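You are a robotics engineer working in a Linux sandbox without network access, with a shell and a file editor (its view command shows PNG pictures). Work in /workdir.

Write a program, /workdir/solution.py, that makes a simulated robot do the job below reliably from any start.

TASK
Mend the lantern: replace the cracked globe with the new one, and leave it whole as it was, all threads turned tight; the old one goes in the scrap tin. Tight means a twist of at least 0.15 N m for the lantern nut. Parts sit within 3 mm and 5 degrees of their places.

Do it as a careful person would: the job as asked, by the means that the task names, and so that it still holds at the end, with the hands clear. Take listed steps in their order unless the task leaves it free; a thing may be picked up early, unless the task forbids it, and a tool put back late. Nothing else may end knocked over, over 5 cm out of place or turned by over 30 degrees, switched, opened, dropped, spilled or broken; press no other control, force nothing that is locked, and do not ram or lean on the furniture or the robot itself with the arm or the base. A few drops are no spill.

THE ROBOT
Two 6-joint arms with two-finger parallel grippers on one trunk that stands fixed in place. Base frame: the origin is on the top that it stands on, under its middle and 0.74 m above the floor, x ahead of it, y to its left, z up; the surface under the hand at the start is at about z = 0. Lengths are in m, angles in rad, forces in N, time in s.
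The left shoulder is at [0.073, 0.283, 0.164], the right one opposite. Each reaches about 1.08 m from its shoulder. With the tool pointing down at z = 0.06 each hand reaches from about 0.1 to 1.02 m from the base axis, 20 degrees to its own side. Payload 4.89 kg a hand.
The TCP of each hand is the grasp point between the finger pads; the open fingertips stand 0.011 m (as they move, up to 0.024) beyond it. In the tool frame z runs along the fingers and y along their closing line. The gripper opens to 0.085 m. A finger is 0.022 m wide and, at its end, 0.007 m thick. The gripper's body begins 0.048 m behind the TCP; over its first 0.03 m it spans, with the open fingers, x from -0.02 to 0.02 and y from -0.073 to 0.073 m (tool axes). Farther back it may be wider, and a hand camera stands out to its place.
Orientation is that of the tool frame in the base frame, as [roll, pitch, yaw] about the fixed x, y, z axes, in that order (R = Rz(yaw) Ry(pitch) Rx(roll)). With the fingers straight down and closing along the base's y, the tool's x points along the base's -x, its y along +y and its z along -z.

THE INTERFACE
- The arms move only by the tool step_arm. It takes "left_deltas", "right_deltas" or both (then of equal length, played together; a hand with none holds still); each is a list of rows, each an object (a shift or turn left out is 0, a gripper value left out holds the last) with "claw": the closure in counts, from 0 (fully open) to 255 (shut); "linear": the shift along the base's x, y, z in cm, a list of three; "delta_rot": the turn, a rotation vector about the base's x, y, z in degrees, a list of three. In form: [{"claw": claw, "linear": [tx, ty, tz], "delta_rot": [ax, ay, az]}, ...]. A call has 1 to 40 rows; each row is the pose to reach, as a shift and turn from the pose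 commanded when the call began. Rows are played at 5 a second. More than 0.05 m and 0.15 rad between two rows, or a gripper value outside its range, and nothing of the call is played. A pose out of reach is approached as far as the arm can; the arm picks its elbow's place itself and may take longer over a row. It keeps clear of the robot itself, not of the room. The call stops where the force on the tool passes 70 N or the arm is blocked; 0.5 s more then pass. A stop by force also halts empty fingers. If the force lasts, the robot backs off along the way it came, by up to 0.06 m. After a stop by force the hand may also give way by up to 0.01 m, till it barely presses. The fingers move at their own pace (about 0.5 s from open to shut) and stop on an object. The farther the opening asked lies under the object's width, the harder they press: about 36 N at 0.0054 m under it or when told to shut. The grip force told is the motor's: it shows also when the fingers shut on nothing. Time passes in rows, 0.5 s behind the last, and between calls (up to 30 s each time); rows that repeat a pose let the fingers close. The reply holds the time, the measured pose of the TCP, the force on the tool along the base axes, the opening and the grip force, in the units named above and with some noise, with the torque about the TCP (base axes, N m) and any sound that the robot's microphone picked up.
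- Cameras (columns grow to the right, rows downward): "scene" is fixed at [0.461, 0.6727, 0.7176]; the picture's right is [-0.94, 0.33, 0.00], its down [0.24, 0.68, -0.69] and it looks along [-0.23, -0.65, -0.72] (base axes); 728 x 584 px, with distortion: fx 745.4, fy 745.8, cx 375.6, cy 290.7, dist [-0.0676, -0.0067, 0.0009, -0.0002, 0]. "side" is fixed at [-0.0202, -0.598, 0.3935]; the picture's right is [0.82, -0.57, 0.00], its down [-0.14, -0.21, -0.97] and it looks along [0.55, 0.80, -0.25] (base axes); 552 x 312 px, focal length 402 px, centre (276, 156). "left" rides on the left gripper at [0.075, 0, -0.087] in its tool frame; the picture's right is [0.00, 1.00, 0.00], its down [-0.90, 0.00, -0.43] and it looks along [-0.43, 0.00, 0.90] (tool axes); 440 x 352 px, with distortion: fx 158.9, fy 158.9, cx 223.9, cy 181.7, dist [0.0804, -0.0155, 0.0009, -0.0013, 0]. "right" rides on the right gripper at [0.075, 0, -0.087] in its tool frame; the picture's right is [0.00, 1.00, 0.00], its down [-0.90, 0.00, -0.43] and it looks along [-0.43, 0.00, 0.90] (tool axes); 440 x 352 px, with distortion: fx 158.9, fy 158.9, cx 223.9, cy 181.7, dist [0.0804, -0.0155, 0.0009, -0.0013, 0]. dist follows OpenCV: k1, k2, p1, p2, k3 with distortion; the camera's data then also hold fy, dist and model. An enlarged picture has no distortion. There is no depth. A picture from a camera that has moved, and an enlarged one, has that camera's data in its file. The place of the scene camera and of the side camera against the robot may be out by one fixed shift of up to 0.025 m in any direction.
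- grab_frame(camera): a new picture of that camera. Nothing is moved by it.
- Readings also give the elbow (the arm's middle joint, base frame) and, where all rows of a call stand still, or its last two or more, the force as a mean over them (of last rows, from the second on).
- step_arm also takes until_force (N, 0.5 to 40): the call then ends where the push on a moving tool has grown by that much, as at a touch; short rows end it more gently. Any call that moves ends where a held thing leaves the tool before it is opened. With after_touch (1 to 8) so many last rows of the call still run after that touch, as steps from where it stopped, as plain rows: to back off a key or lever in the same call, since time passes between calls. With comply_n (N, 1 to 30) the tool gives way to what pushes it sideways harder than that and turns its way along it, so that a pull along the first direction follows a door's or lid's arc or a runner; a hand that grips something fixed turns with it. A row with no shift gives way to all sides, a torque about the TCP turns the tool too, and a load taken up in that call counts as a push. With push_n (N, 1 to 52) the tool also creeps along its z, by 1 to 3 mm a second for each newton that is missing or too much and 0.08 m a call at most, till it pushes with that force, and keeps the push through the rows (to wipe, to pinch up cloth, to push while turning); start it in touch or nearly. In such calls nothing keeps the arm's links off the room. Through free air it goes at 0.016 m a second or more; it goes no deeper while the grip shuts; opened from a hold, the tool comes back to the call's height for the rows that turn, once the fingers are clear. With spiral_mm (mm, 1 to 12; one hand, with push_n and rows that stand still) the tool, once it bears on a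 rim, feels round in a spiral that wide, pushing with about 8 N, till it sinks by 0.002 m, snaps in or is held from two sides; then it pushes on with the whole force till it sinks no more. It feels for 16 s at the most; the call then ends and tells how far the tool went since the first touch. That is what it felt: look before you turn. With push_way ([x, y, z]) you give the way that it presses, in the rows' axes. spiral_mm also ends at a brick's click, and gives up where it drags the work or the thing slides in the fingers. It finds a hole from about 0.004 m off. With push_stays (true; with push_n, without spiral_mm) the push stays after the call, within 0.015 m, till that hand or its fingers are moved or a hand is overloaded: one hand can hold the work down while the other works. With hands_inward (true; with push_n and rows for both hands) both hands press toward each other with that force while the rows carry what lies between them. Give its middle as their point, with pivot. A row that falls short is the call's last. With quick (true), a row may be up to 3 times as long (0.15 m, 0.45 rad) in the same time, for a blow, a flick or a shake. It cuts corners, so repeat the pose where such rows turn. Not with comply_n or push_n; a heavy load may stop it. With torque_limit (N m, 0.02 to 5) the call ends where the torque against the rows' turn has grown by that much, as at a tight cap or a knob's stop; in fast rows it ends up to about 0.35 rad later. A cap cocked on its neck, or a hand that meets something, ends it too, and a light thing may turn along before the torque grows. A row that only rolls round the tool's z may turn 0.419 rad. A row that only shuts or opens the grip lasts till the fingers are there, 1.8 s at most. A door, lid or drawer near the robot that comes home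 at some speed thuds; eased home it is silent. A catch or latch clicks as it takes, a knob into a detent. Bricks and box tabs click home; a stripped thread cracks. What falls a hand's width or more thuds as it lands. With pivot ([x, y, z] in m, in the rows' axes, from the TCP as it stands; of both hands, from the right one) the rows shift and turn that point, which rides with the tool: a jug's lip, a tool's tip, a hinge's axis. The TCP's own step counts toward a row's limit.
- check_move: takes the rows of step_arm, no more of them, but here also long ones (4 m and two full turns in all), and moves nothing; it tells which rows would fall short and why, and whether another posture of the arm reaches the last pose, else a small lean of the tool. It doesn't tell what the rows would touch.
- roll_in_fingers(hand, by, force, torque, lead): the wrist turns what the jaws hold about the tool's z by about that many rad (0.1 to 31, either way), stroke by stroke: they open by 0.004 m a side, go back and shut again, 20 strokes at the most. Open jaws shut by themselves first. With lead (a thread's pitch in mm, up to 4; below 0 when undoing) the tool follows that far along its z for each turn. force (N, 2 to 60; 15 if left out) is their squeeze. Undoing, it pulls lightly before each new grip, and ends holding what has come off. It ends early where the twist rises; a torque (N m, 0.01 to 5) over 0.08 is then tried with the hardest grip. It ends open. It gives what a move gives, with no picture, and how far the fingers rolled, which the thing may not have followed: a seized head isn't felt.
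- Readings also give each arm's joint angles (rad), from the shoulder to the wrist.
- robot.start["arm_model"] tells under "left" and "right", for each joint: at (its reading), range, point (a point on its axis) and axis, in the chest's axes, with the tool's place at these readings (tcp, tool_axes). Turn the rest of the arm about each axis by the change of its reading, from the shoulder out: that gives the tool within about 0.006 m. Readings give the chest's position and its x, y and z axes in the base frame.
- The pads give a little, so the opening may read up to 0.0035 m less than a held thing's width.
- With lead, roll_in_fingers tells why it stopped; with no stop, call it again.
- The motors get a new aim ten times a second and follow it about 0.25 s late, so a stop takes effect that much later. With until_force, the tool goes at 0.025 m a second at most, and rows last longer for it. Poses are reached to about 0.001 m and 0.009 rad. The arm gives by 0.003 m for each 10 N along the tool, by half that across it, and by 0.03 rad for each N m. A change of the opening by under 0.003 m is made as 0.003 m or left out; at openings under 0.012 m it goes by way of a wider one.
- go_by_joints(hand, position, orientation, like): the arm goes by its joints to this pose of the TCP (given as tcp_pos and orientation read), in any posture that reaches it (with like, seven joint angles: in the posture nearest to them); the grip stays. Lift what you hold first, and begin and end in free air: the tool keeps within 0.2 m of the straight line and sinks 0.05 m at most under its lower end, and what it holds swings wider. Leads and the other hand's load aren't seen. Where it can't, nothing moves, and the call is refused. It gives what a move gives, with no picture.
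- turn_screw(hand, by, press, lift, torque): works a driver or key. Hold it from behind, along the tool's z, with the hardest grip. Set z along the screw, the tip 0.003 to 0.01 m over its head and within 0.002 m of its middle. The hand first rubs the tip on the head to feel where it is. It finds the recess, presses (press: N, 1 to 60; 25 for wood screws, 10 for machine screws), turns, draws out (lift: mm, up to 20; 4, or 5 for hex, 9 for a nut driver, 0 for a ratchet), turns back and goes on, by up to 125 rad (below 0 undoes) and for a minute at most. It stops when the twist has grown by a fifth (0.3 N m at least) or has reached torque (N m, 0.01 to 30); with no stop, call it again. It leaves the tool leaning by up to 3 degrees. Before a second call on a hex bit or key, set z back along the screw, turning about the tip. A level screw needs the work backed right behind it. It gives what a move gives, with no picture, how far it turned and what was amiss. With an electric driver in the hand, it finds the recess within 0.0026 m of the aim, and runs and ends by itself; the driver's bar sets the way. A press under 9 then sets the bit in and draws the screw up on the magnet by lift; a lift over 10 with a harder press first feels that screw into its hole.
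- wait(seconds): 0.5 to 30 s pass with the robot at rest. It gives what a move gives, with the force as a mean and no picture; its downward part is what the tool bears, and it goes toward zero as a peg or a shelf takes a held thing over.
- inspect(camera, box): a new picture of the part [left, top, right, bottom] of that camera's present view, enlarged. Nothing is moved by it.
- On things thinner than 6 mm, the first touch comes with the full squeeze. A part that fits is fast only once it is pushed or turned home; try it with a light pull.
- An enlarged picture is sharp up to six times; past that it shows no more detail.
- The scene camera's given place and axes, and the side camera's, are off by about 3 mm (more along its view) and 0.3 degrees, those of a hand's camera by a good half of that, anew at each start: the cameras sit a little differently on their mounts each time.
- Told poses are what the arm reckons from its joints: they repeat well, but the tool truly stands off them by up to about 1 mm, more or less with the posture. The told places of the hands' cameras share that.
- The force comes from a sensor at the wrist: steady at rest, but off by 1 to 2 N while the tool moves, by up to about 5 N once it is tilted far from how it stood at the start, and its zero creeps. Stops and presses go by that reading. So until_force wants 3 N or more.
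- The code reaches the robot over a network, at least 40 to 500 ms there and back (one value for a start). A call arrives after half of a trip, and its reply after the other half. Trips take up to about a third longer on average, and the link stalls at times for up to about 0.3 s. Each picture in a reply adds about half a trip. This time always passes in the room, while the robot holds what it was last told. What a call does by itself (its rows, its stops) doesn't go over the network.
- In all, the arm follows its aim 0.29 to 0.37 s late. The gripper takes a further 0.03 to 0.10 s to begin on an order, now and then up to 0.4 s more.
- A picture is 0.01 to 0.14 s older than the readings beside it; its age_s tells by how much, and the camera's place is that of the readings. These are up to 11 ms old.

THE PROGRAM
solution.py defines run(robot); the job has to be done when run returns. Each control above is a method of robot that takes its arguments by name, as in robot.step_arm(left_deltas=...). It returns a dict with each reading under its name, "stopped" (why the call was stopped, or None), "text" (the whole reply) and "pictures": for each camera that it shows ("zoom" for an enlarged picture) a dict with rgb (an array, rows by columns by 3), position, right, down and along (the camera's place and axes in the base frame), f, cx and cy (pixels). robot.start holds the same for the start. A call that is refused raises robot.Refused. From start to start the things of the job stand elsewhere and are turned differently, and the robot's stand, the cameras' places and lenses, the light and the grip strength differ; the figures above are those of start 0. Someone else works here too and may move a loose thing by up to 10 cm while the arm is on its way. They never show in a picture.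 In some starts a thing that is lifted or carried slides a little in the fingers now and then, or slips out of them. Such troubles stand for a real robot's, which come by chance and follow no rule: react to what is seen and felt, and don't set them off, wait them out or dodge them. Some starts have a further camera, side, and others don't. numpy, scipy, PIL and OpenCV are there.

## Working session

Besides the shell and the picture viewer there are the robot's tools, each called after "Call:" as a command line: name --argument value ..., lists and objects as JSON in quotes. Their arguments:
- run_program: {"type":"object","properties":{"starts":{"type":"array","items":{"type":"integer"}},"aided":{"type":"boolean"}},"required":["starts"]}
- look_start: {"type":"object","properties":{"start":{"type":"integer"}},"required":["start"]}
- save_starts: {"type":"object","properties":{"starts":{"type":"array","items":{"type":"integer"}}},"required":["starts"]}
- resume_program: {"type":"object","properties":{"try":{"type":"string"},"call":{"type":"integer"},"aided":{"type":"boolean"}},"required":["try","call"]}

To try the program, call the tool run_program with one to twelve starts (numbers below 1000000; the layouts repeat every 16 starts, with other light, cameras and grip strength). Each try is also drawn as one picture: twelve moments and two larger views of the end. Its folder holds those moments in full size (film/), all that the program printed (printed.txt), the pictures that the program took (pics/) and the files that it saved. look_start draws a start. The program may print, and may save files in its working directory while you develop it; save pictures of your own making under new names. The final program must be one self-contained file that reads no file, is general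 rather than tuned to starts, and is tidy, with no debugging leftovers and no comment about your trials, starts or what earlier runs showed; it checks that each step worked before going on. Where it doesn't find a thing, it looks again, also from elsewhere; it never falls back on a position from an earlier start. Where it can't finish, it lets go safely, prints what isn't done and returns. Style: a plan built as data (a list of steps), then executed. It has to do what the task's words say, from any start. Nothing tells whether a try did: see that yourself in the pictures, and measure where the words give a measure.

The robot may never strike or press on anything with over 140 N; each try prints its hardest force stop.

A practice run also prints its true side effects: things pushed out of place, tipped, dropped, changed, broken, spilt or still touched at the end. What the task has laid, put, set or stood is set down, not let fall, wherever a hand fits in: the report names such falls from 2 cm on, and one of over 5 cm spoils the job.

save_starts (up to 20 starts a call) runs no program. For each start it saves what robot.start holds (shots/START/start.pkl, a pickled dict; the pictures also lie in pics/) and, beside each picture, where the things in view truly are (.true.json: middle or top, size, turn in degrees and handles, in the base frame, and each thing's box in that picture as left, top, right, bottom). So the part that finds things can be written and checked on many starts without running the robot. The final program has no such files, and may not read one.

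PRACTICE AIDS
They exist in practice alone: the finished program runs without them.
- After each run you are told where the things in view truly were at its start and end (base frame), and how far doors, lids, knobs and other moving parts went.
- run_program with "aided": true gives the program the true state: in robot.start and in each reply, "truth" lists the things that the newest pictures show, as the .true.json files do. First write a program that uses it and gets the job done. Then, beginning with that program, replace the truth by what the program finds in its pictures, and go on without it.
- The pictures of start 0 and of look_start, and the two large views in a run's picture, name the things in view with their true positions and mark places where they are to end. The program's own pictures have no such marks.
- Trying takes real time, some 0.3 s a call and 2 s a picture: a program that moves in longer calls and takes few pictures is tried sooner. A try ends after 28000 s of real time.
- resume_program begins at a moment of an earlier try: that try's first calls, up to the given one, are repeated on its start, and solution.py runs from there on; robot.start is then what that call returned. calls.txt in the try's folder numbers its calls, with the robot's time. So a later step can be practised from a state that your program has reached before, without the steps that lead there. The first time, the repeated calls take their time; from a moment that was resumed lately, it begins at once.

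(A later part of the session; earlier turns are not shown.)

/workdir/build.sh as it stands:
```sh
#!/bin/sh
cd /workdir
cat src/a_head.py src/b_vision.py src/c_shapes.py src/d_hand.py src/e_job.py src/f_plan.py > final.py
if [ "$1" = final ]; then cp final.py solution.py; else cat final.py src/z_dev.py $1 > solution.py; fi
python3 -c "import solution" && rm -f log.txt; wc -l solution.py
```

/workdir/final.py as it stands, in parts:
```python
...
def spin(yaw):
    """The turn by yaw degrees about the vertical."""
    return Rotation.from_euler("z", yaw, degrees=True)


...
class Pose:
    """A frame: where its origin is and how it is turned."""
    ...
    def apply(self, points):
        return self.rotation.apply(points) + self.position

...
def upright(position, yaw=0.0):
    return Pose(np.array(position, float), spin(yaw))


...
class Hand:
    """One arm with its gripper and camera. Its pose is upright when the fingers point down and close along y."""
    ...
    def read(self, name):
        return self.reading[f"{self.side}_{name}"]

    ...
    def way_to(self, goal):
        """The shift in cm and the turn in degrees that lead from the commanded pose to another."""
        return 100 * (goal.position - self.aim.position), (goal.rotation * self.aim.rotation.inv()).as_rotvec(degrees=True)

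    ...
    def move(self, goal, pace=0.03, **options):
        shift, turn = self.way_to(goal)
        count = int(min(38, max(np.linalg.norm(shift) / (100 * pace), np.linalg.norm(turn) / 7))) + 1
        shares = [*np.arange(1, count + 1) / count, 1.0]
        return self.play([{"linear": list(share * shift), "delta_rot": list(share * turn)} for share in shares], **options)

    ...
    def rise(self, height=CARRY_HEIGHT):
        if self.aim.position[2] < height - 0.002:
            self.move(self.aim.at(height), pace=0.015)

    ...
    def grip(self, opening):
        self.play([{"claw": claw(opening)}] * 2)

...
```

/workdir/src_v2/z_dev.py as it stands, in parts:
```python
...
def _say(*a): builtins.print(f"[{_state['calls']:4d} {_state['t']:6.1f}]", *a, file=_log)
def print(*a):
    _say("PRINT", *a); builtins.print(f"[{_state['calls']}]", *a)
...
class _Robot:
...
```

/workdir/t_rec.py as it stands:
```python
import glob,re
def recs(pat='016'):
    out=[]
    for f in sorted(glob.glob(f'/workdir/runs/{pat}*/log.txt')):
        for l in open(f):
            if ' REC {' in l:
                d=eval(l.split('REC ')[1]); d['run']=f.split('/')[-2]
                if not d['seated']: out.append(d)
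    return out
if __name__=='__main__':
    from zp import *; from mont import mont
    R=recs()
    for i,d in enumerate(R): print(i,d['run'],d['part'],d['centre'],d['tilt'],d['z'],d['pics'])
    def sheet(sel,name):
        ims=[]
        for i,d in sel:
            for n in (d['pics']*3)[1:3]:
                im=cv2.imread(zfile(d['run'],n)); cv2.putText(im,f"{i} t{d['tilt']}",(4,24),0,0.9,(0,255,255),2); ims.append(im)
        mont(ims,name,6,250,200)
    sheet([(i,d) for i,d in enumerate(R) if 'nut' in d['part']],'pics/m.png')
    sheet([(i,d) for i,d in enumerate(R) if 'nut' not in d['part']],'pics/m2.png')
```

```bash
cd /workdir && sed -n 420,444p runs/016_start0/log.txt | cut -c1-200; python3 -c "
from t_rec import recs
for i,d in enumerate(recs()): print(i,d)
" | cut -c1-260; cat x_drop.py; cat zp.py mont.py lg.sh
```

```text
[ 230  489.8]    check every row is in reach
[ 231  493.1]    arm 11  [0.3965, 0.1541, 0.2699] yaw -110.2 F [1.0, 0.0, -0.6] Mz 0.0 w 0.048 g 0.1  
[ 232  493.1]    picture 71 [112, 84, 335, 262]
[ 232  493.1] REC {'part': 'hood', 'centre': [0.396, 0.154, 0.176], 'yaw': -2.0, 'tilt': 21, 'z': [0.133, 0.219], 'pics': [68, 69, 70, 71], 'seated': False, 'lantern': [0.39082490564803113, 0.14396858
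[ 232  493.1] STEP take cpu 17
[ 233  493.1]    check every row is in reach
[ 233  493.1]   roomy_pose new globe [0.3512 0.224  0.095 ] -> ([0.3512 0.224  0.095 ] y-120.0 t0.0) 
[ 234  494.9]    arm 4  [0.3517, 0.224, 0.255] yaw -119.8 F [0.9, 0.0, -0.1] Mz 0.0 w 0.048 g 0.1  
[ 235  497.0]    arm 7  [0.3513, 0.2244, 0.1503] yaw -119.8 F [0.3, 0.1, 0.0] Mz 0.02 w 0.048 g 0.0  
[ 236  498.6]    arm 2  [0.3513, 0.2244, 0.1503] yaw -120.2 F [0.4, 0.5, -0.1] Mz 0.03 w 0.0852 g 0.0  
[ 237  498.6]    picture 72 [164, 142, 284, 239]
[ 237  498.6]   spot new globe . -> True ([0.351  0.2277 0.102 ] y-0.0 t0.0) [0.85, 0.28, 0.28]
[ 238  500.0]    arm 2  [0.3517, 0.2285, 0.1399] yaw -120.2 F [0.4, -0.2, -0.7] Mz 0.03 w 0.0852 g 0.0  
[ 239  502.9]    arm 11 {'until_force': 4.0} [0.3515, 0.2278, 0.0949] yaw -120.2 F [0.8, 0.4, -0.5] Mz 0.01 w 0.0852 g 0.0  
[ 240  502.9]    picture 73 [157, 179, 290, 285]
[ 240  502.9]   spot new globe . 0.0060 -> True ([0.3511 0.2277 0.102 ] y-0.0 t0.0) [0.89, 0.28, 0.27]
[ 240  502.9]   measure new globe -> None ([0.3511 0.2277 0.102 ] y-0.0 t0.0)
[ 241  504.3]    arm 2  [0.3514, 0.2276, 0.0949] yaw -119.9 F [-0.1, -0.3, -0.8] Mz 0.01 w 0.0852 g 0.0  
[ 242  505.9]    arm 2  [0.3517, 0.2276, 0.095] yaw -120.0 F [-0.4, -0.5, -0.5] Mz -0.01 w 0.0536 g 20.3  
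[ 243  505.9]    picture 74 [157, 178, 290, 285]
[ 243  505.9]   close_on new globe -> None ([-0.0003  0.0003  0.007 ] y120.0 t0.2)
[ 244  509.0]    arm 11 {'until_force': 4.0} [0.3516, 0.2276, 0.113] yaw -120.0 F [0.4, 0.1, -2.1] Mz -0.01 w 0.0536 g 20.2  
[ 244  509.0]       TRUE globe [0.352, 0.227, 0.075] yaw -145.0 tilt 0 [0.03, 0.12]
[ 245  510.2]    arm 4  [0.3515, 0.2277, 0.1452] yaw -120.0 F [1.0, 0.4, -0.2] Mz 0.0 w 0.05 g 0.1 stopped in row 4 (left hand): the held thing left the tool; the commanded pose is now the  
[ 245  510.2]       TRUE globe [0.352, 0.228, 0.057] yaw -143.0 tilt 0 [0.012, 0.102]
0 {'part': 'first nut', 'centre': [0.475, 0.036, 0.008], 'yaw': 106.0, 'tilt': 0, 'z': [0.0, 0.016], 'pics': [24, 25, 26, 27], 'seated': False, 'lantern': [0.3428891267379463, 0.10073299674341624, -86.61726360204942], 'run': '016_start0'}
1 {'part': 'second nut', 'centre': [0.246, 0.261, 0.025], 'yaw': -41.0, 'tilt': 90, 'z': [0.006, 0.044], 'pics': [59, 60, 61, 62], 'seated': False, 'lantern': [0.36653281540325605, 0.1034911909280766, -58.64594687576198], 'run': '016_start0'}
2 {'part': 'hood', 'centre': [0.396, 0.154, 0.176], 'yaw': -2.0, 'tilt': 21, 'z': [0.133, 0.219], 'pics': [68, 69, 70, 71], 'seated': False, 'lantern': [0.39082490564803113, 0.14396858631134218, 0.966183811763642], 'run': '016_start0'}
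3 {'part': 'first nut', 'centre': [0.39, -0.161, 0.024], 'yaw': -167.0, 'tilt': 0, 'z': [0.016, 0.032], 'pics': [25, 26, 27, 28], 'seated': False, 'lantern': [0.3737722203797576, -0.008558902368532224, -109.42147098475736], 'run': '016_start1'}
4 {'part': 'second nut', 'centre': [0.392, 0.019, 0.161], 'yaw': 3.0, 'tilt': 90, 'z': [0.142, 0.18], 'pics': [44, 45, 46, 47], 'seated': False, 'lantern': [0.37283485383281734, -0.0094925262867183, -109.26676015124818], 'run': '016_start1'}
5 {'part': 'first nut', 'centre': [0.285, 0.065, 0.161], 'yaw': 144.0, 'tilt': 90, 'z': [0.142, 0.18], 'pics': [24, 25, 26, 27], 'seated': False, 'lantern': [0.30934304264579543, 0.09211374810181779, -119.81148343041188], 'run': '016_start10'}
6 {'part': 'first nut', 'centre': [0.479, -0.087, 0.008], 'yaw': 47.0, 'tilt': 0, 'z': [0.0, 0.016], 'pics': [24, 25, 26, 27], 'seated': False, 'lantern': [0.3413528580989392, 0.04959479029652954, -119.00012150052709], 'run': '016_start2'}
7 {'part': 'second nut', 'centre': [0.484, 0.023, 0.008], 'yaw': 140.0, 'tilt': 0, 'z': [0.0, 0.016], 'pics': [42, 43, 44, 45], 'seated': False, 'lantern': [0.3409166299288441, 0.0489747425652605, -118.6107311685202], 'run': '016_start2'}
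8 {'part': 'hood', 'centre': [0.107, 0.172, 0.024], 'yaw': -112.0, 'tilt': 109, 'z': [-0.024, 0.072], 'pics': [53, 54, 55, 56], 'seated': False, 'lantern': [0.3409166299288441, 0.0489747425652605, -118.6107311685202], 'run': '016_start2'}
9 {'part': 'cracked globe', 'centre': [0.478, 0.069, 0.045], 'yaw': -44.0, 'tilt': 180, 'z': [0.0, 0.09], 'pics': [68, 69, 70, 71], 'seated': False, 'lantern': [0.3409166299288441, 0.0489747425652605, -118.6107311685202], 'run': '016_start2'}
10 {'part': 'new globe', 'centre': [0.415, 0.115, 0.039], 'yaw': 23.0, 'tilt': 90, 'z': [0.011, 0.067], 'pics': [75, 76, 77, 78], 'seated': False, 'lantern': [0.3409166299288441, 0.0489747425652605, -118.6107311685202], 'run': '016_start2'}
11 {'part': 'first nut', 'centre': [0.403, 0.074, 0.025], 'yaw': -6.0, 'tilt': 90, 'z': [0.006, 0.044], 'pics': [26, 27, 28, 29], 'seated': False, 'lantern': [0.3540976443036804, 0.23430741146948597, -124.080460006172], 'run': '016_start5'}
12 {'part': 'second nut', 'centre': [0.56, 0.377, 0.008], 'yaw': 7.0, 'tilt': 180, 'z': [0.0, 0.016], 'pics': [56, 57, 58, 59], 'seated': False, 'lantern': [0.35311115652602837, 0.2336120721637919, -123.09719764780597], 'run': '016_start5'}
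13 {'part': 'hood', 'centre': [0.362, 0.22, 0.17], 'yaw': -105.0, 'tilt': 0, 'z': [0.144, 0.196], 'pics': [63, 64, 65, 66], 'seated': False, 'lantern': [0.35311115652602837, 0.2336120721637919, -123.09719764780597], 'run': '016_start5'}
14 {'part': 'new globe', 'centre': [0.256, 0.355, 0.039], 'yaw': 145.0, 'tilt': 90, 'z': [0.004, 0.074], 'pics': [70, 71, 72, 73], 'seated': False, 'lantern': [0.35311115652602837, 0.2336120721637919, -123.09719764780597], 'run': '016_start5'}
15 {'part': 'first nut', 'centre': [0.253, 0.229, 0.025], 'yaw': -58.0, 'tilt': 90, 'z': [0.006, 0.044], 'pics': [61, 62, 63, 64], 'seated': False, 'lantern': [0.267506985510825, 0.02398395169311888, -77.30568451553954], 'run': '016_start6'}
16 {'part': 'second nut', 'centre': [0.206, 0.075, 0.02], 'yaw': -99.0, 'tilt': 180, 'z': [0.012, 0.028], 'pics': [80, 81, 82, 83], 'seated': False, 'lantern': [0.2673418027154406, 0.024103768804961585, -77.32284845779033], 'run': '016_start6'}
17 {'part': 'hood', 'centre': [0.226, -0.03, 0.154], 'yaw': 1.0, 'tilt': 25, 'z': [0.101, 0.206], 'pics': [87, 88, 89, 90], 'seated': False, 'lantern': [0.2673418027154406, 0.024103768804961585, -77.32284845779033], 'run': '016_start6'}
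18 {'part': 'new globe', 'centre': [0.384, 0.162, 0.057], 'yaw': 86.0, 'tilt': 0, 'z': [0.012, 0.102], 'pics': [94, 95, 96, 97], 'seated': False, 'lantern': [0.2673418027154406, 0.024103768804961585, -77.32284845779033], 'run': '016_start6'}
19 {'part': 'first nut', 'centre': [0.198, 0.05, 0.025], 'yaw': -41.0, 'tilt': 90, 'z': [0.006, 0.044], 'pics': [26, 27, 28, 29], 'seated': False, 'lantern': [0.28650040609778643, 0.12090985693325286, -106.3408417073069], 'run': '016_start7'}
20 {'part': 'second nut', 'centre': [0.346, 0.199, 0.02], 'yaw': 114.0, 'tilt': 0, 'z': [0.012, 0.028], 'pics': [45, 46, 47, 48], 'seated': False, 'lantern': [0.2862231880185466, 0.12070172962969707, -106.3249657859536], 'run': '016_start7'}
21 {'part': 'hood', 'centre': [0.447, 0.015, 0.026], 'yaw': -80.0, 'tilt': 158, 'z': [-0.023, 0.074], 'pics': [60, 61, 62, 63], 'seated': False, 'lantern': [0.2862231880185466, 0.12070172962969707, -106.3249657859536], 'run': '016_start7'}
22 {'part': 'cracked globe', 'centre': [0.442, 0.044, 0.046], 'yaw': -100.0, 'tilt': 100, 'z': [0.004, 0.087], 'pics': [67, 68, 69, 70], 'seated': False, 'lantern': [0.2862231880185466, 0.12070172962969707, -106.3249657859536], 'run': '016_start7'}
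23 {'part': 'new globe', 'centre': [0.367, 0.207, 0.063], 'yaw': 87.0, 'tilt': 19, 'z': [0.01, 0.117], 'pics': [74, 75, 76, 77], 'seated': False, 'lantern': [0.2862231880185466, 0.12070172962969707, -106.3249657859536], 'run': '016_start7'}
24 {'part': 'first nut', 'centre': [0.321, 0.097, 0.155], 'yaw': -60.0, 'tilt': 0, 'z': [0.147, 0.163], 'pics': [52, 53, 54, 55], 'seated': False, 'lantern': [0.3454306175638314, 0.055062111017203055, -60.65196110973925], 'run': '016_start8'}
25 {'part': 'first nut', 'centre': [0.297, 0.058, 0.161], 'yaw': 21.0, 'tilt': 90, 'z': [0.142, 0.18], 'pics': [24, 25, 26, 27], 'seated': False, 'lantern': [0.27856802029321615, 0.09011439739343662, -74.85312616794288], 'run': '016_start9'}
_rng = np.random.default_rng(int(time.time()))
_names = {"first nut": "lantern nut", "second nut": "lantern nut", "hood": "lantern hood", "cracked globe": "cracked globe", "new globe": "globe"}
_last = {}
def _watch(r):
    class W:
        start = r.start; Refused = r.Refused
        def __getattr__(s, name):
            def call(**kw):
                out = getattr(r, name)(**kw)
                if name == "inspect": _last["truth"] = out.get("truth")
                return out
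            return call
    return W()
def _drop(job, part, lean):
    hand = job.hand
    way = spin(_rng.uniform(0, 360))
    start = hand.aim
    height = _rng.uniform(0.03, 0.14)
    hand.move(start.raised(min(height, 0.05) - 0.015), pace=0.015)
    goal = Pose(start.position + height * UP + way.apply([_rng.uniform(0, 0.006), 0, 0]), Rotation.from_rotvec(way.apply([0, lean, 0]), degrees=True) * start.rotation)
    hand.move(goal, pace=0.015)
    _say("DROP", part.name, height, lean)
    hand.grip(min(0.085, part.grip.width + 0.01)); job.held = None
    hand.robot.wait(seconds=3)
    hand.move(upright(at_height(hand.aim.position, max(0.3, hand.aim.position[2])), hand.aim.yaw))
    return start.position
def _record(job, part, near, known):
    hand = job.hand
    for point in (near, (0.36, 0.3), (0.36, -0.1)):
        job.overview(point, 0, 0.25); n = _state["pics"]
        c = [t for t in _last["truth"] if t["name"] == _names[part.name] and "tilt" in t and all(np.linalg.norm(np.array(t["centre"]) - k) > 0.006 for k in known)]
        if c: break
    else:
        builtins.print("REC", part.name, "not seen"); return None
    t = c[0]; c = np.array(t["centre"]); pics = [n]
    if not (flat_distance(c, job.lantern.pose.apply(part.seat.position)) < 0.003 and t["tilt"] < 2 and abs(t["foot_top_z"][0] - (part.seat.position[2] - part.shape.depth)) < 0.008):
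        for yaw, off, h in ((-45, 0.075, 0.27), (-45, 0.0, 0.27), (-110, 0.0, 0.27)):
            goal = upright(at_height(c, h), yaw) * upright([off, 0, 0])
            if "hand would fall short" in hand.robot.check_move(left_deltas=[dict(zip(("linear", "delta_rot"), map(list, hand.way_to(goal))))])["text"]: continue
            hand.move(goal); hand.look(c, part.shape.size + 0.05); pics.append(_state["pics"])
        seated = False
    else: seated = True
    _say("REC", repr(dict(part=part.name, centre=t["centre"], yaw=t["yaw"], tilt=t["tilt"], z=t["foot_top_z"], pics=pics, seated=seated, lantern=[float(x) for x in job.lantern.pose.position[:2]] + [job.lantern.pose.yaw])))
    builtins.print("REC", part.name, t["centre"], t["tilt"], "seated" if seated else "", "moved %.3f" % flat_distance(c, near))
    return c, seated
def run(robot):
    try:
        job = Job(_watch(_Robot(robot))); hand = job.hand
        for step in PLAN[:2]: job.carry_out(step)
        def lift(part, turn=0.0):
            out = hand.aim.raised(part.grip.entry + 0.008)
            if hand.feel(Pose(out.position, spin(turn) * out.rotation), pace=0.002):
                job.held = None; raise Setback("stuck")
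            part.place = IN_HAND
        job.lift = lift
        pickle.dump(dict(mount=hand.mount_error, camera=(hand.camera.position, hand.camera.rotation), board=(job.board.pose.position, job.board.pose.yaw, job.board.half), tin=(job.tin.pose.position, job.tin.pose.yaw)), open("state_02.pkl", "wb"))
        known = [job.nuts[1].pose.position - [0, 0, 0.008]]
        for name in ("first nut", "second nut", "hood", "cracked globe", "new globe"):
            part = job.parts[name]
            if name == "cracked globe" and blocked: continue
            for k in range(3):
                if not job.carry_out(Step("take", Job.unscrew if part.shape is NUT else Job.pick_up, (name,))): return
                near = _drop(job, part, _rng.uniform(0, 4) + 8 * k + (20 * _rng.random() if name == "new globe" else 0))
                got = _record(job, part, near, known if part.shape is NUT else [])
                if not got: return
                if not got[1]: break
                part.place = ON_LANTERN; job.note(job.lantern, job.lantern.pose)
            else:
                if part.shape is NUT: job.unscrew(part)
                job.pick_up(part); hand.rise(); job.put_aside(part); got = (part.pose.position - [0, 0, 0.008], False)
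            part.place = "gone"
            if part.shape is NUT: known = [got[0]]
            blocked = got[0][2] > 0.12
            if blocked and part.shape is NUT: return
    except Exception as e: _say(traceback.format_exc()); builtins.print("ERR", e)
import glob,sys,json,cv2,numpy as np
def zfile(run,n): return sorted(glob.glob(f'/workdir/runs/{run}/pics/*_zoom.png'))[n-1]
def zpic(run,n):
    f=zfile(run,n); d=json.load(open(f[:-4]+'.json'))
    d={k:(np.array(v) if isinstance(v,list) else v) for k,v in d.items()}
    d['rgb']=cv2.imread(f)[:,:,::-1].copy(); return d
if __name__=='__main__':
    from mont import mont
    cols=int(sys.argv[1]); w=int(sys.argv[2]); run=sys.argv[3]
    ims=[]
    for n in sys.argv[4:]:
        im=cv2.imread(zfile(run,int(n))); cv2.putText(im,n,(4,18),0,0.6,(0,255,255),1); ims.append(im)
    mont(ims,'/workdir/pics/m.png',cols,w,int(w*0.8))
import cv2, numpy as np, sys, os
def mont(files,out,cols=3,w=520,h=416):
    ims=[]
    for f in files:
        im=cv2.imread(f) if isinstance(f,str) else f
        s=min(w/im.shape[1],h/im.shape[0])
        im=cv2.resize(im,None,fx=s,fy=s,interpolation=cv2.INTER_CUBIC if s>1 else cv2.INTER_AREA)
        c=np.zeros((h,w,3),np.uint8); c[:im.shape[0],:im.shape[1]]=im[:h,:w]
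        if isinstance(f,str): cv2.putText(c,os.path.basename(f)[:-4],(4,16),0,0.55,(0,255,255),1)
        ims.append(c)
    while len(ims)%cols: ims.append(np.zeros((h,w,3),np.uint8))
    cv2.imwrite(out,np.vstack([np.hstack(ims[i:i+cols]) for i in range(0,len(ims),cols)]))
if __name__=='__main__':
    cols=int(sys.argv[1]); w=int(sys.argv[2])
    mont(sys.argv[3:],'pics/m.png',cols,w,int(w*0.8))
#!/bin/sh
# lg.sh RUN FROMCALL TOCALL
awk -v a=$2 -v b=$3 '{c=substr($0,2,4)+0} c>=a && c<=b' /workdir/runs/$1/log.txt | grep -v "check every\|TRUE \(lantern work\)" | sed "s/stopped in row/STOP/; s/(left hand): the force on the tool changed by as much as was asked; the c//; s/{'until_force': 4.0}/uf/; s/  */ /g" | cut -c1-190
```

```bash
cd /workdir && cp -r src src_v3 && cat > x_hand.py <<'EOF'
def run(robot):
    r = _Robot(robot); L, R = Hand(r, "left"), Hand(r, "right")
    def rot(v): return Rotation.from_rotvec(v, degrees=True)
    def go(h, goal, **o):
        try: s = h.move(goal, **o)
        except Setback as e: s = str(e)
        _say(h.side, "->", s, "err", np.round(h.way_to(goal)[0], 2), np.round(h.way_to(goal)[1], 1), "q", np.round(np.degrees(h.read("joint angles"))), "F", h.read("wrist_force"), "elbow", h.read("elbow"), h.reading["text"].split("\n")[-1][:100] if s else "")
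    for h in (L, R): h.rise(0.42)
    go(R, upright([0.45, -0.35, 0.42]))
    for yaw, theta in ((-90, 90), (-90, 180), (90, -90), (90, -107)):
        go(L, upright([0.38, 0.1, 0.42], yaw))
        L.grip(0.027); R.grip(0.038)
        show = Pose(np.array([0.38, 0.0, 0.42]), rot([-60, 0, 0]) * spin(yaw))
        go(L, show)
        centre = show.apply([0, 0, -0.0145 - 0.0055 * (theta == 180)])
        part = Pose(centre, show.rotation * rot([0, theta, 0])) * upright([0, 0, 0.0055])
        take = part * upright([0, 0, 0.0145], -yaw)
        _say("take", take.position, take.rotation.as_rotvec(degrees=True))
        go(R, take * upright([0, 0, 0.1]))
        go(R, take * upright([0, 0, 0.03]), pace=0.01, until_force=5)
        go(R, take, pace=0.004, until_force=5)
        R.grip(0.027); _say("F", R.read("wrist_force"), L.robot.wait(seconds=0.5)["left_wrist_force"])
        r.inspect(camera="scene", box=[150, 0, 728, 420]); r.grab_frame(camera="right"); r.grab_frame(camera="left")
        R.grip(0.038); L.grip(0.038)
        go(R, take * upright([0, 0, 0.1]), pace=0.01)
        go(R, upright([0.45, -0.35, 0.42]))
        go(L, upright([0.38, 0.1, 0.42], yaw))
        go(L, upright([0.38, 0.1, 0.42], 0))
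EOF
./build.sh x_hand.py
```

```text
1254 solution.py
```

Call:
run_program --starts '[0]'

```text
start 0: the program ran to its end; ended at 152 s after 75 calls; force stops 0; side effects: none; picture: runs/018_start0/film.png
truly, at the start (base frame, m): lantern tank middle [0.344, 0.1, 0.086], turned -87.0 degrees; globe middle [0.353, 0.223, 0.057], turned -146.0 degrees; lantern hood middle [0.344, 0.1, 0.17], turned -87.0 degrees; lantern nut middle [0.341, 0.148, 0.155], turned -87.0 degrees; lantern nut middle [0.346, 0.052, 0.155], turned -87.0 degrees; cracked globe middle [0.344, 0.1, 0.097], turned -87.0 degrees; scrap tin top [0.331, -0.097, 0.016], turned -89.0 degrees; lantern leaflet middle [0.586, 0.045, 0.133], turned -94.0 degrees; left sixth garden window middle [0.83, -0.118, 0.229], turned to 0.0 degrees (shut 0.0, open 70.0); right fifth garden window middle [0.83, 0.468, 0.229], turned to 0.0 degrees (shut 0.0, open 70.0); scrap tin middle [0.331, -0.097, 0.025], turned -89.0 degrees; lantern work board middle [0.307, 0.112, 0.006], turned -89.0 degrees
truly, at the end (base frame, m): lantern tank middle [0.344, 0.1, 0.086], turned -87.0 degrees; globe middle [0.353, 0.223, 0.057], turned -146.0 degrees; lantern hood middle [0.344, 0.1, 0.17], turned -87.0 degrees; lantern nut middle [0.341, 0.148, 0.155], turned -87.0 degrees; lantern nut middle [0.346, 0.052, 0.155], turned -87.0 degrees; cracked globe middle [0.344, 0.1, 0.097], turned -87.0 degrees; scrap tin top [0.331, -0.097, 0.016], turned -89.0 degrees; lantern leaflet middle [0.586, 0.045, 0.133], turned -94.0 degrees; lantern work board middle [0.307, 0.112, 0.006], turned -89.0 degrees
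truly, parts that move: left sixth garden window turns from 0 (shut) to 70 (open) degrees: 0 at the start, 0 to 0 on the way, 0 at the end; right fifth garden window turns from 0 (shut) to 70 (open) degrees: 0 at the start, 0 to 0 on the way, 0 at the end
```

```bash
cd /workdir && grep -v "   arm " runs/018_start0/log.txt | cut -c1-230; ls runs/018_start0/pics | head -30
```

```text
[   3    6.9] right -> False err [-0.01  0.02  0.02] [-0.  0. -0.] q [-10. -15.   0.  92.  77.  90. -10.] F [0.0, 0.5, -0.2] elbow [-0.047, -0.395, 0.5751] 
[   4   10.5] left -> False err [ 0.01 -0.01  0.  ] [-0.  0. -0.] q [ 28.  -7.   0.  86.  79.  90. -62.] F [-0.1, 0.1, -0.4] elbow [0.0102, 0.438, 0.5859] 
[   7   16.3] left -> False err [0. 0. 0.] [-0. -0. -0.] q [ 13. -17.   0. 116. 121.  32. -65.] F [-1.9, -1.2, 0.3] elbow [-0.06, 0.4401, 0.571] 
[   7   16.3] take [ 0.38   -0.0226  0.4301] [30.  0.  0.]
[   8   19.5] right -> False err [ 0.01 -0.   -0.01] [ 0. -0.  0.] q [ 15. -14.   0.  83.  79.  61.  18.] F [-0.6, -1.3, 1.1] elbow [-0.037, -0.4388, 0.577] 
[   9   23.3] right -> False err [ 0.   -0.01 -0.  ] [ 0. -0.  0.] q [ 20. -13.   0.  93.  91.  62.  23.] F [-0.9, -0.8, 1.6] elbow [-0.0289, -0.4457, 0.579] 
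[  10   25.8] right -> False err [-0.    0.01 -0.  ] [ 0. -0.  0.] q [ 22. -12.   0.  96.  97.  63.  26.] F [-0.7, -0.9, 1.6] elbow [-0.023, -0.4469, 0.58] 
[  12   28.3] F [-0.9, -1.1, 1.6] [-1.9, -1.2, 0.3]
[  13   28.3]    picture 1 [150, 0, 728, 420]
[  18   34.4] right -> False err [-0.    0.01  0.  ] [ 0. -0. -0.] q [ 15. -13.   0.  83.  78.  61.  17.] F [-0.5, -0.8, 1.0] elbow [-0.0359, -0.4389, 0.5781] 
[  19   37.6] right -> False err [ 0.   -0.01  0.  ] [-0. -0. -0.] q [-10. -15.   0.  92.  77.  90. -10.] F [-0.3, -0.1, 0.1] elbow [-0.047, -0.395, 0.5749] 
[  20   40.4] left -> False err [-0.   -0.   -0.01] [ 0. -0. -0.] q [ 28.  -7.   0.  86.  79.  90. -62.] F [0.2, -0.4, -0.2] elbow [0.0099, 0.438, 0.5861] 
[  21   43.9] left -> False err [ 0. -0.  0.] [-0.  0.  0.] q [28. -7.  0. 86. 79. 90. 28.] F [0.2, -0.5, -0.3] elbow [0.01, 0.439, 0.586] 
[  22   47.5] left -> False err [ 0.   -0.   -0.01] [-0.  0. -0.] q [ 28.  -7.   0.  86.  79.  90. -62.] F [0.0, -0.3, -0.1] elbow [0.011, 0.438, 0.586] 
[  25   52.8] left -> False err [-0.   -0.01 -0.  ] [ 0. -0.  0.] q [ 13. -17.   0. 116. 121.  32. -66.] F [-2.0, -1.2, -0.8] elbow [-0.0589, 0.4401, 0.572] 
[  25   52.8] take [ 0.38   -0.0346  0.4   ] [120.   0.  -0.]
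[  26   57.4] right -> False err [-0.    0.01 -0.  ] [ 0. -0.  0.] q [  -8.   21.    0.  120.  -25.   31. -164.] F [-2.3, -2.3, 4.6] elbow [0.2141, -0.4359, 0.56] 
[  27   59.7] right -> False err [0.   2.67 1.47] [ 0.2  0.1 -0.4] q [  -2.   23.    0.  117.  -36.   30. -175.] F [-2.6, -2.2, 4.0] elbow [0.2232, -0.4191, 0.5561] 
[  28   60.9] right -> False err [-0.03  5.16  2.79] [ 0.2  0.1 -0.4] q [  -2.   23.    0.  117.  -37.   30. -175.] F [-2.2, -2.4, 4.1] elbow [0.2229, -0.4179, 0.5571] 
[  30   63.4] F [-2.2, -2.5, 4.1] [-2.3, -1.0, -0.9]
[  31   63.4]    picture 2 [150, 0, 728, 420]
[  36   68.5] right -> False err [ 0.01 -0.02 -0.  ] [ 0.   0.  -0.1] q [  -8.   21.    0.  120.  -25.   31. -163.] F [-2.2, -2.3, 4.6] elbow [0.2149, -0.4354, 0.5589] 
[  37   73.0] right -> False err [-0.   -0.01 -0.01] [-0. -0.  0.] q [-10. -15.   0.  92.  77.  90.  -9.] F [-0.4, 0.5, 0.0] elbow [-0.0461, -0.395, 0.5751] 
[  38   75.8] left -> False err [ 0.   -0.01  0.  ] [-0.  0. -0.] q [ 28.  -7.   0.  86.  79.  90. -62.] F [-0.3, -0.4, -0.2] elbow [0.0108, 0.438, 0.5859] 
[  39   79.4] left -> False err [0.   0.   0.01] [-0.  -0.   0.1] q [28. -7.  0. 86. 79. 90. 28.] F [0.6, -0.5, -0.3] elbow [0.0108, 0.438, 0.5859] 
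[  40   83.0] left -> False err [0.   0.   0.01] [0. 0. 0.] q [ 28.  -7.   0.  86.  79.  90. 118.] F [0.3, 0.2, 0.4] elbow [0.0101, 0.438, 0.586] 
[  43   88.2] left -> False err [ 0.01 -0.01 -0.  ] [-0. -0.  0.] q [ 13. -17.   0. 116. 120.  33. 114.] F [-3.1, -1.1, 0.0] elbow [-0.06, 0.4398, 0.5711] 
[  43   88.2] take [ 0.38   -0.0226  0.4301] [30. -0.  0.]
[  44   91.4] right -> False err [-0.  0. -0.] [ 0.  -0.   0.1] q [ 15. -14.   0.  83.  79.  61.  18.] F [-0.7, -1.0, 1.0] elbow [-0.0371, -0.4393, 0.5771] 
[  45   95.2] right -> False err [ 0.01 -0.    0.01] [ 0.  -0.   0.1] q [ 20. -13.   0.  93.  92.  62.  24.] F [-0.5, -1.0, 1.4] elbow [-0.03, -0.446, 0.5789] 
[  46   97.8] right -> False err [-0.    0.01  0.  ] [ 0.  -0.   0.1] q [ 22. -12.   0.  96.  97.  63.  26.] F [-0.4, -0.6, 1.7] elbow [-0.0231, -0.447, 0.5799] 
[  48  100.2] F [-0.8, -0.5, 1.7] [-3.2, -1.3, 0.5]
[  49  100.2]    picture 3 [150, 0, 728, 420]
[  54  106.3] right -> False err [ 0.01 -0.01 -0.  ] [ 0.  0. -0.] q [ 15. -13.   0.  83.  79.  61.  17.] F [-1.1, -0.8, 0.8] elbow [-0.037, -0.4389, 0.577] 
[  55  109.5] right -> False err [-0.   -0.   -0.01] [-0.  0. -0.] q [-10. -15.   0.  92.  77.  90. -10.] F [0.0, 0.3, 0.8] elbow [-0.0469, -0.395, 0.575] 
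[  56  112.2] left -> False err [-0.    0.   -0.01] [0. 0. 0.] q [ 28.  -7.   0.  86.  79.  90. 118.] F [0.0, -0.7, -0.1] elbow [0.0102, 0.4378, 0.5859] 
[  57  115.8] left -> False err [-0.    0.01 -0.  ] [ 0. -0.  0.] q [28. -7.  0. 86. 79. 90. 28.] F [-0.4, -0.5, -0.7] elbow [0.011, 0.4379, 0.5861] 
[  58  119.4] left -> False err [0. 0. 0.] [0. 0. 0.] q [ 28.  -7.   0.  86.  79.  90. 118.] F [0.0, -0.3, 0.1] elbow [0.0101, 0.4381, 0.5861] 
[  61  124.7] left -> False err [ 0. -0. -0.] [ 0.  0. -0.] q [ 13. -17.   0. 116. 121.  32. 115.] F [-2.6, -1.3, -0.8] elbow [-0.0599, 0.4399, 0.571] 
[  61  124.7] take [ 0.38   -0.0272  0.4264] [47. -0.  0.]
[  62  127.4] right -> False err [-0. -0. -0.] [-0. -0. -0.] q [  1. -21.   0.  97.  77.  43.   2.] F [-1.1, -1.4, 1.8] elbow [-0.0951, -0.417, 0.5601] 
[  63  131.2] right -> False err [0.01 0.   0.01] [-0. -0. -0.] q [ 10. -19.   0. 105.  96.  44.  14.] F [-1.1, -1.5, 2.4] elbow [-0.0789, -0.438, 0.5651] 
[  64  133.7] right -> False err [-0.01  0.   -0.01] [-0. -0. -0.] q [ 14. -17.   0. 108. 104.  44.  19.] F [-1.2, -1.6, 2.3] elbow [-0.0641, -0.443, 0.5701] 
[  66  136.2] F [-1.0, -1.4, 2.0] [-2.6, -1.8, -0.9]
[  67  136.2]    picture 4 [150, 0, 728, 420]
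[  72  142.8] right -> False err [ 0. -0.  0.] [-0.  0.  0.] q [  1. -22.   0.  98.  78.  43.   3.] F [-0.7, -0.7, 1.9] elbow [-0.0981, -0.4171, 0.559] 
[  73  145.6] right -> False err [0. 0. 0.] [ 0. -0.  0.] q [-10. -15.   0.  92.  77.  90.  -9.] F [0.6, 0.3, 0.5] elbow [-0.0471, -0.3951, 0.575] 
[  74  148.4] left -> False err [-0.02 -0.   -0.01] [ 0. -0. -0.] q [ 28.  -7.   0.  86.  79.  90. 118.] F [-0.2, 0.0, -0.5] elbow [0.011, 0.4379, 0.586] 
[  75  151.9] left -> False err [-0.   -0.    0.01] [ 0. -0.  0.] q [28. -7.  0. 86. 79. 90. 28.] F [0.5, 0.3, -0.3] elbow [0.0099, 0.4381, 0.5861] 
000_left.json
000_left.png
000_right.json
000_right.png
000_scene.json
000_scene.png
000_side.json
000_side.png
017_zoom.json
017_zoom.png
018_right.json
018_right.png
019_left.json
019_left.png
041_zoom.json
041_zoom.png
042_right.json
042_right.png
043_left.json
043_left.png
065_zoom.json
065_zoom.png
066_right.json
066_right.png
067_left.json
067_left.png
088_zoom.json
088_zoom.png
089_right.json
089_right.png
```

```bash
cd /workdir && P=runs/018_start0/pics && python3 mont.py 3 520 $P/017_zoom.png $P/018_right.png $P/019_left.png $P/065_zoom.png $P/066_right.png $P/041_zoom.png; python3 - <<'EOF'
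import pickle,numpy as np
s=pickle.load(open('/workdir/shots/0/start.pkl','rb'))
for side in ('left','right'):
    for j in s['arm_model'][side]['joints'] if 'joints' in s['arm_model'][side] else s['arm_model'][side]: print(side,j)
EOF
grep "   arm " runs/018_start0/log.txt | sed -n 1,12p | cut -c1-200
```

```text
left at
left range
left point
left axis
left slides
left tcp
left tool_axes
right at
right range
right point
right axis
right slides
right tcp
right tool_axes
[   1    1.6]    arm 4  [0.5198, 0.33, 0.4201] yaw -0.0 F [-0.3, -0.1, -0.7] Mz 0.01 w 0.0852 g 0.1  
[   4   10.5]    arm 14  [0.3798, 0.1002, 0.4199] yaw -89.9 F [-0.1, 0.1, -0.4] Mz 0.0 w 0.0852 g 0.0  
[   5   12.0]    arm 2  [0.3797, 0.1002, 0.4197] yaw -89.9 F [-0.1, 0.1, -0.4] Mz 0.01 w 0.0272 g 0.1  
[   7   16.3]    arm 10  [0.38, -0.0002, 0.4198] yaw -89.8 F [-1.9, -1.2, 0.3] Mz 0.31 w 0.0272 g 0.0  
[  17   31.5]    arm 2  [0.3801, -0.0001, 0.4198] yaw -89.8 F [-1.7, -1.4, 0.1] Mz 0.29 w 0.038 g 0.0  
[  20   40.4]    arm 10  [0.3801, 0.1002, 0.4205] yaw -90.0 F [0.2, -0.4, -0.2] Mz 0.03 w 0.038 g 0.0  
[  21   43.9]    arm 14  [0.38, 0.1002, 0.4199] yaw -0.2 F [0.2, -0.5, -0.3] Mz 0.01 w 0.038 g 0.1  
[  22   47.5]    arm 14  [0.3799, 0.1003, 0.4205] yaw -89.9 F [0.0, -0.3, -0.1] Mz 0.01 w 0.038 g 0.0  
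[  23   48.9]    arm 2  [0.3799, 0.1003, 0.4205] yaw -89.9 F [-0.2, -0.5, 0.0] Mz 0.02 w 0.0272 g 0.1  
[  25   52.8]    arm 10  [0.3802, 0.0003, 0.4201] yaw -89.9 F [-2.0, -1.2, -0.8] Mz 0.34 w 0.0272 g 0.1  
[  35   66.5]    arm 2  [0.3803, 0.0004, 0.4201] yaw -89.8 F [-2.4, -1.2, -0.7] Mz 0.38 w 0.038 g 0.0  
[  38   75.8]    arm 10  [0.38, 0.1004, 0.4198] yaw -90.0 F [-0.3, -0.4, -0.2] Mz 0.02 w 0.038 g 0.0  
```

View /workdir/pics/m.png

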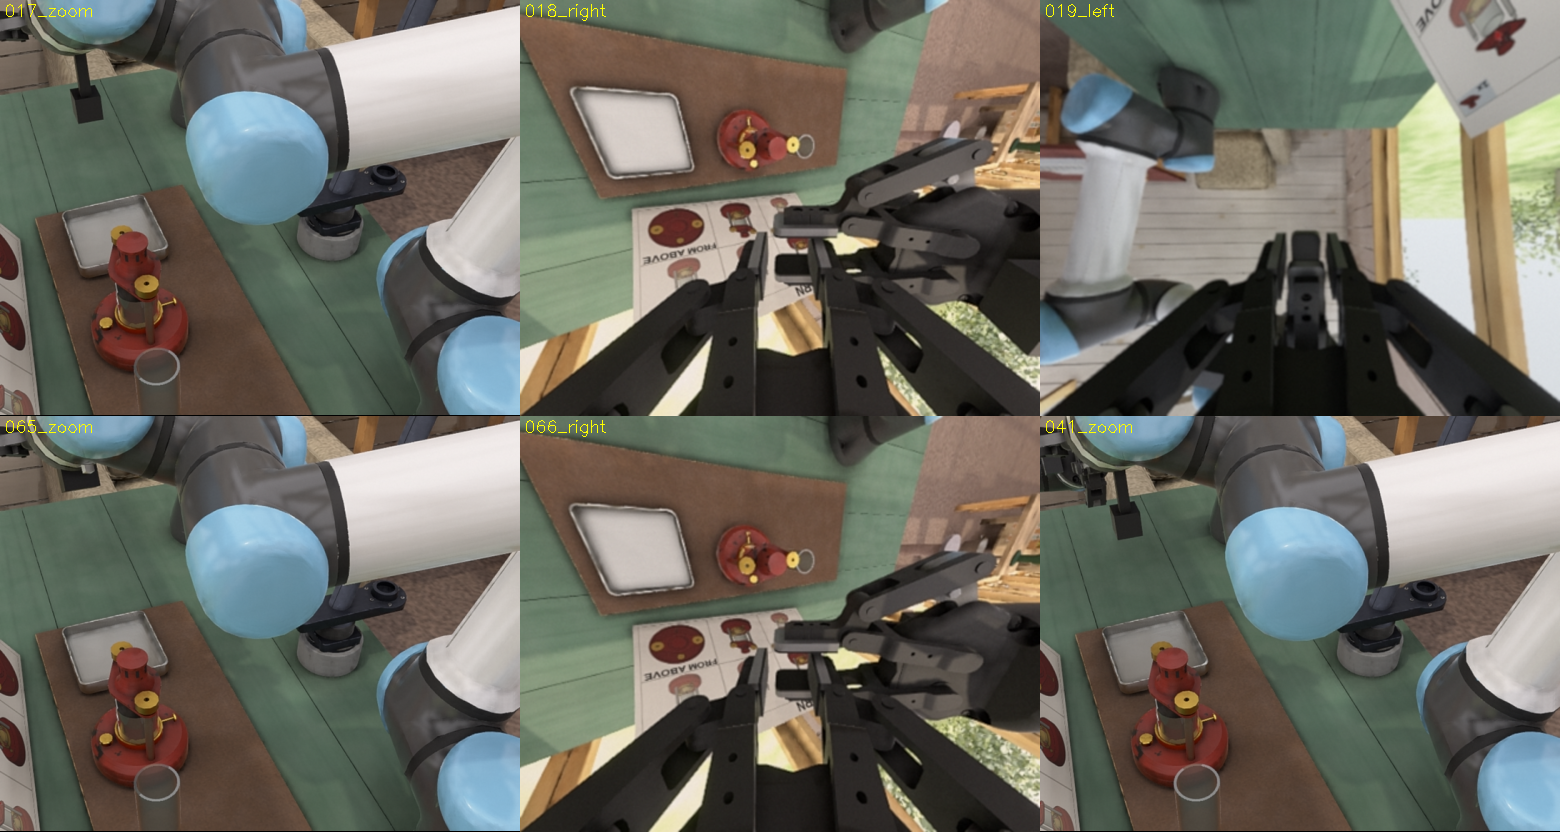

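```bash
cd /workdir && python3 - <<'EOF'
s=open('x_hand.py').read()
s=s.replace("((-90, 90), (-90, 180), (90, -90), (90, -107))","((-90, 90), (-90, 180), (90, -158), (90, -60))")
s=s.replace("Pose(np.array([0.38, 0.0, 0.42]), rot([-60, 0, 0]) * spin(yaw))","Pose(np.array([0.36, 0.0, 0.44]), spin(-30) * rot([-60, 0, 0]) * spin(yaw))")
s=s.replace("(theta == 180)","(abs(theta) > 150)")
s=s.replace('r.inspect(camera="scene", box=[150, 0, 728, 420]); r.grab_frame(camera="right"); r.grab_frame(camera="left")','r.grab_frame(camera="side"); r.grab_frame(camera="right"); r.grab_frame(camera="left")')
s=s.replace("upright([0.45, -0.35, 0.42])","upright([0.5, -0.45, 0.38])")
open('x_hand.py','w').write(s)
EOF
./build.sh x_hand.py
```

```text
1254 solution.py
```

Call:
run_program --starts '[0]'

```text
start 0: the program ran to its end; ended at 136 s after 75 calls; force stops 0; side effects: none; picture: runs/019_start0/film.png
truly, at the start (base frame, m): lantern tank middle [0.344, 0.1, 0.086], turned -87.0 degrees; globe middle [0.353, 0.223, 0.057], turned -146.0 degrees; lantern hood middle [0.344, 0.1, 0.17], turned -87.0 degrees; lantern nut middle [0.341, 0.148, 0.155], turned -87.0 degrees; lantern nut middle [0.346, 0.052, 0.155], turned -87.0 degrees; cracked globe middle [0.344, 0.1, 0.097], turned -87.0 degrees; scrap tin top [0.331, -0.097, 0.016], turned -89.0 degrees; lantern leaflet middle [0.586, 0.045, 0.133], turned -94.0 degrees; left sixth garden window middle [0.83, -0.118, 0.229], turned to 0.0 degrees (shut 0.0, open 70.0); right fifth garden window middle [0.83, 0.468, 0.229], turned to 0.0 degrees (shut 0.0, open 70.0); scrap tin middle [0.331, -0.097, 0.025], turned -89.0 degrees; lantern work board middle [0.307, 0.112, 0.006], turned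 -89.0 degrees
truly, at the end (base frame, m): lantern tank middle [0.344, 0.1, 0.086], turned -87.0 degrees; globe middle [0.353, 0.223, 0.057], turned -146.0 degrees; lantern hood middle [0.344, 0.1, 0.17], turned -87.0 degrees; lantern nut middle [0.341, 0.148, 0.155], turned -87.0 degrees; lantern nut middle [0.346, 0.052, 0.155], turned -87.0 degrees; cracked globe middle [0.344, 0.1, 0.097], turned -87.0 degrees; scrap tin top [0.331, -0.097, 0.016], turned -89.0 degrees; lantern leaflet middle [0.586, 0.045, 0.133], turned -94.0 degrees; scrap tin middle [0.331, -0.097, 0.025], turned -89.0 degrees; lantern work board middle [0.307, 0.112, 0.006], turned -89.0 degrees
truly, parts that move: left sixth garden window turns from 0 (shut) to 70 (open) degrees: 0 at the start, 0 to 0 on the way, 0 at the end; right fifth garden window turns from 0 (shut) to 70 (open) degrees: 0 at the start, 0 to 0 on the way, 0 at the end; right sixth garden window turns from 0 (shut) to 70 (open) degrees: 0 at the start, 0 to 0 on the way, 0 at the end
```

```bash
cd /workdir && grep -v "   arm " runs/019_start0/log.txt | cut -c16-150 | sed 's/  */ /g' | grep -v "28. -7.\|-0.047" ; P=runs/019_start0/pics; python3 mont.py 3 520 $P/041_side.png $P/042_right.png $P/043_left.png $P/065_side.png $P/089_side.png $P/090_right.png
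```

```text
ight -> False err [-0.02 0.01 -0.01] [-0. 0. -0.] q [-22. -9. 0. 94. 84. 90. -22.] F [0.2, 0.1, 0.3] elbow [-0.002, -0.388, 0.5
eft -> False err [0.01 0. 0. ] [-0. -0. -0.] q [ 14. -4. 0. 92. 62. 34. -120.] F [-2.2, -2.0, -0.7] elbow [0.027, 0.4211
ake [ 0.3487 -0.0195 0.4501] [ 29.3052 -7.8523 -29.3052]
ight -> False err [ 0. 0. -0.] [ 0. 0. -0.] q [ 27. -22. 0. 90. 94. 74. 60.] F [-0.2, -1.1, 1.7] elbow [-0.0859, -0.4858, 0.557
ight -> False err [-0. 0. 0.01] [ 0. 0. -0.] q [ 30. -19. 0. 98. 105. 76. 63.] F [-0.8, -0.8, 1.2] elbow [-0.066, -0.4851, 
ight -> False err [0.01 0.01 0. ] [ 0. 0. -0.] q [ 31. -18. 0. 101. 110. 76. 64.] F [-0.4, -0.6, 1.7] elbow [-0.0549, -0.482, 0.5
 [-0.5, -0.5, 1.4] [-2.1, -2.1, -0.9]
ight -> False err [ 0.01 -0.01 0. ] [-0. -0. 0.] q [ 27. -22. 0. 90. 94. 74. 61.] F [-0.5, -0.6, 0.8] elbow [-0.0859, -0.4851,
ight -> False err [ 0. 0.01 -0. ] [-0. -0. 0.] q [-22. -9. 0. 94. 84. 90. -22.] F [-0.2, -0.1, 0.2] elbow [-0.0012, -0.3882,
eft -> False err [-0. -0. 0.] [ 0. -0. 0.] q [ 14. -4. 0. 92. 62. 34. -120.] F [-1.1, -2.8, -0.7] elbow [0.0291, 0.4211, 
ake [ 0.3427 -0.03 0.42 ] [116.7799 -31.2911 -18.0659]
ight -> False err [-2.31 4.16 -0.11] [14. -3.8 -2. ] q [ -29. -12. 0. 144. -40. 16. -175.] F [-2.0, -2.6, 4.3] elbow [-0.0122
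ight -> False err [0.71 9.4 3.36] [13.8 -3.8 -2.2] q [ -29. -12. 0. 143. -40. 16. -175.] F [-2.0, -2.8, 4.1] elbow [-0.0109, -
ight -> False err [ 2.08 11.61 4.77] [13.8 -3.8 -2.2] q [ -29. -12. 0. 143. -40. 16. -175.] F [-2.1, -2.9, 4.3] elbow [-0.0139
 [-1.8, -2.8, 4.0] [-1.0, -2.7, -0.6]
ight -> False err [-2.16 4.08 -0.23] [13.3 -3.6 -2.2] q [ -29. -11. 0. 144. -40. 17. -176.] F [-2.1, -2.3, 4.4] elbow [-0.0099
ight -> False err [-0.01 -0.01 0.01] [ 0. -0.1 0. ] q [-21. -9. 0. 94. 84. 90. -21.] F [-0.1, 0.3, -0.2] elbow [-0.0019, -0.38
eft -> False err [ 0. 0. -0.] [-0. 0. -0.] q [14. -4. 0. 92. 62. 34. 60.] F [-1.9, -2.6, -0.7] elbow [0.0271, 0.4209, 0.588] 
ake [ 0.3414 -0.0322 0.4272] [ 95.5111 -25.5921 -22.2469]
ight -> False err [-0.72 1.16 0.1 ] [ 3.1 -1. -0.7] q [ -34. -38. 0. 133. -41. 7. -137.] F [-2.4, -2.6, 4.0] elbow [-0.154,
ight -> False err [2.74 7.11 1.05] [ 3.1 -1. -0.7] q [ -33. -37. 0. 134. -43. 6. -141.] F [-2.1, -2.5, 4.0] elbow [-0.149, -0
ight -> False err [4.09 9.33 1.47] [ 3.2 -1. -0.7] q [ -30. -29. 0. 138. -63. 5. -173.] F [-1.6, -2.6, 3.8] elbow [-0.1151, -
 [-1.9, -2.5, 4.3] [-1.9, -2.3, -0.5]
ight -> False err [-0.75 0.73 0.04] [ 3.1 -1. -0.7] q [ -30. -29. 0. 138. -63. 5. -172.] F [-1.8, -1.9, 3.8] elbow [-0.117,
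ight -> False err [ 19.89 -32.36 -3.3 ] [-92.3 24.7 21.7] q [ -30. -30. 0. 137. -60. 5. -168.] F [-2.0, -2.4, 4.0] elbow [-
eft -> False err [ 0. -0.01 0.01] [-0. -0. -0.] q [14. -4. 0. 92. 62. 34. 60.] F [-2.0, -2.6, -0.3] elbow [0.0272, 0.4209, 0.588] 
ake [ 0.3537 -0.0109 0.4528] [ -0. -0. -30.]
ight -> False err [ 5.2 11.4 13.75] [-80.2 46.4 -1.4] q [ -30. -30. 0. 137. -64. 3. -173.] F [-1.9, -2.4, 4.0] elbow [-0.1
ight -> False err [ 5.11 11.45 6.73] [-79.7 46.2 -1.5] q [ -29. -29. 0. 136. -65. 2. -173.] F [-2.1, -2.4, 3.4] elbow [-0.1
ight -> False err [ 5.09 11.34 3.84] [-79.5 45.7 -2. ] q [ -29. -29. 0. 136. -65. 2. -173.] F [-2.0, -2.3, 3.7] elbow [-0.1
 [-1.8, -2.5, 3.5] [-2.2, -2.6, -0.7]
ight -> False err [ 4.99 11.4 13.85] [-79.1 45.4 -2.1] q [ -29. -29. 0. 135. -65. 1. -173.] F [-2.1, -2.3, 3.9] elbow [-0.1
ight -> False err [ 19.51 -32.47 -3.43] [-88.8 23.7 21.2] q [ -29. -28. 0. 135. -65. 1. -173.] F [-2.3, -2.5, 3.4] elbow [-[ WARN:0@0.007] global loadsave.cpp:275 findDecoder imread_('runs/019_start0/pics/041_side.png'): can't open/read file: check file path/integrity
Traceback (most recent call last):
  File "/workdir/mont.py", line 15, in <module>
    mont(sys.argv[3:],'pics/m.png',cols,w,int(w*0.8))
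    ~~~~^^^^^^^^^^^^^^^^^^^^^^^^^^^^^^^^^^^^^^^^^^^^^
  File "/workdir/mont.py", line 6, in mont
    s=min(w/im.shape[1],h/im.shape[0])
            ^^^^^^^^
AttributeError: 'NoneType' object has no attribute 'shape'
```

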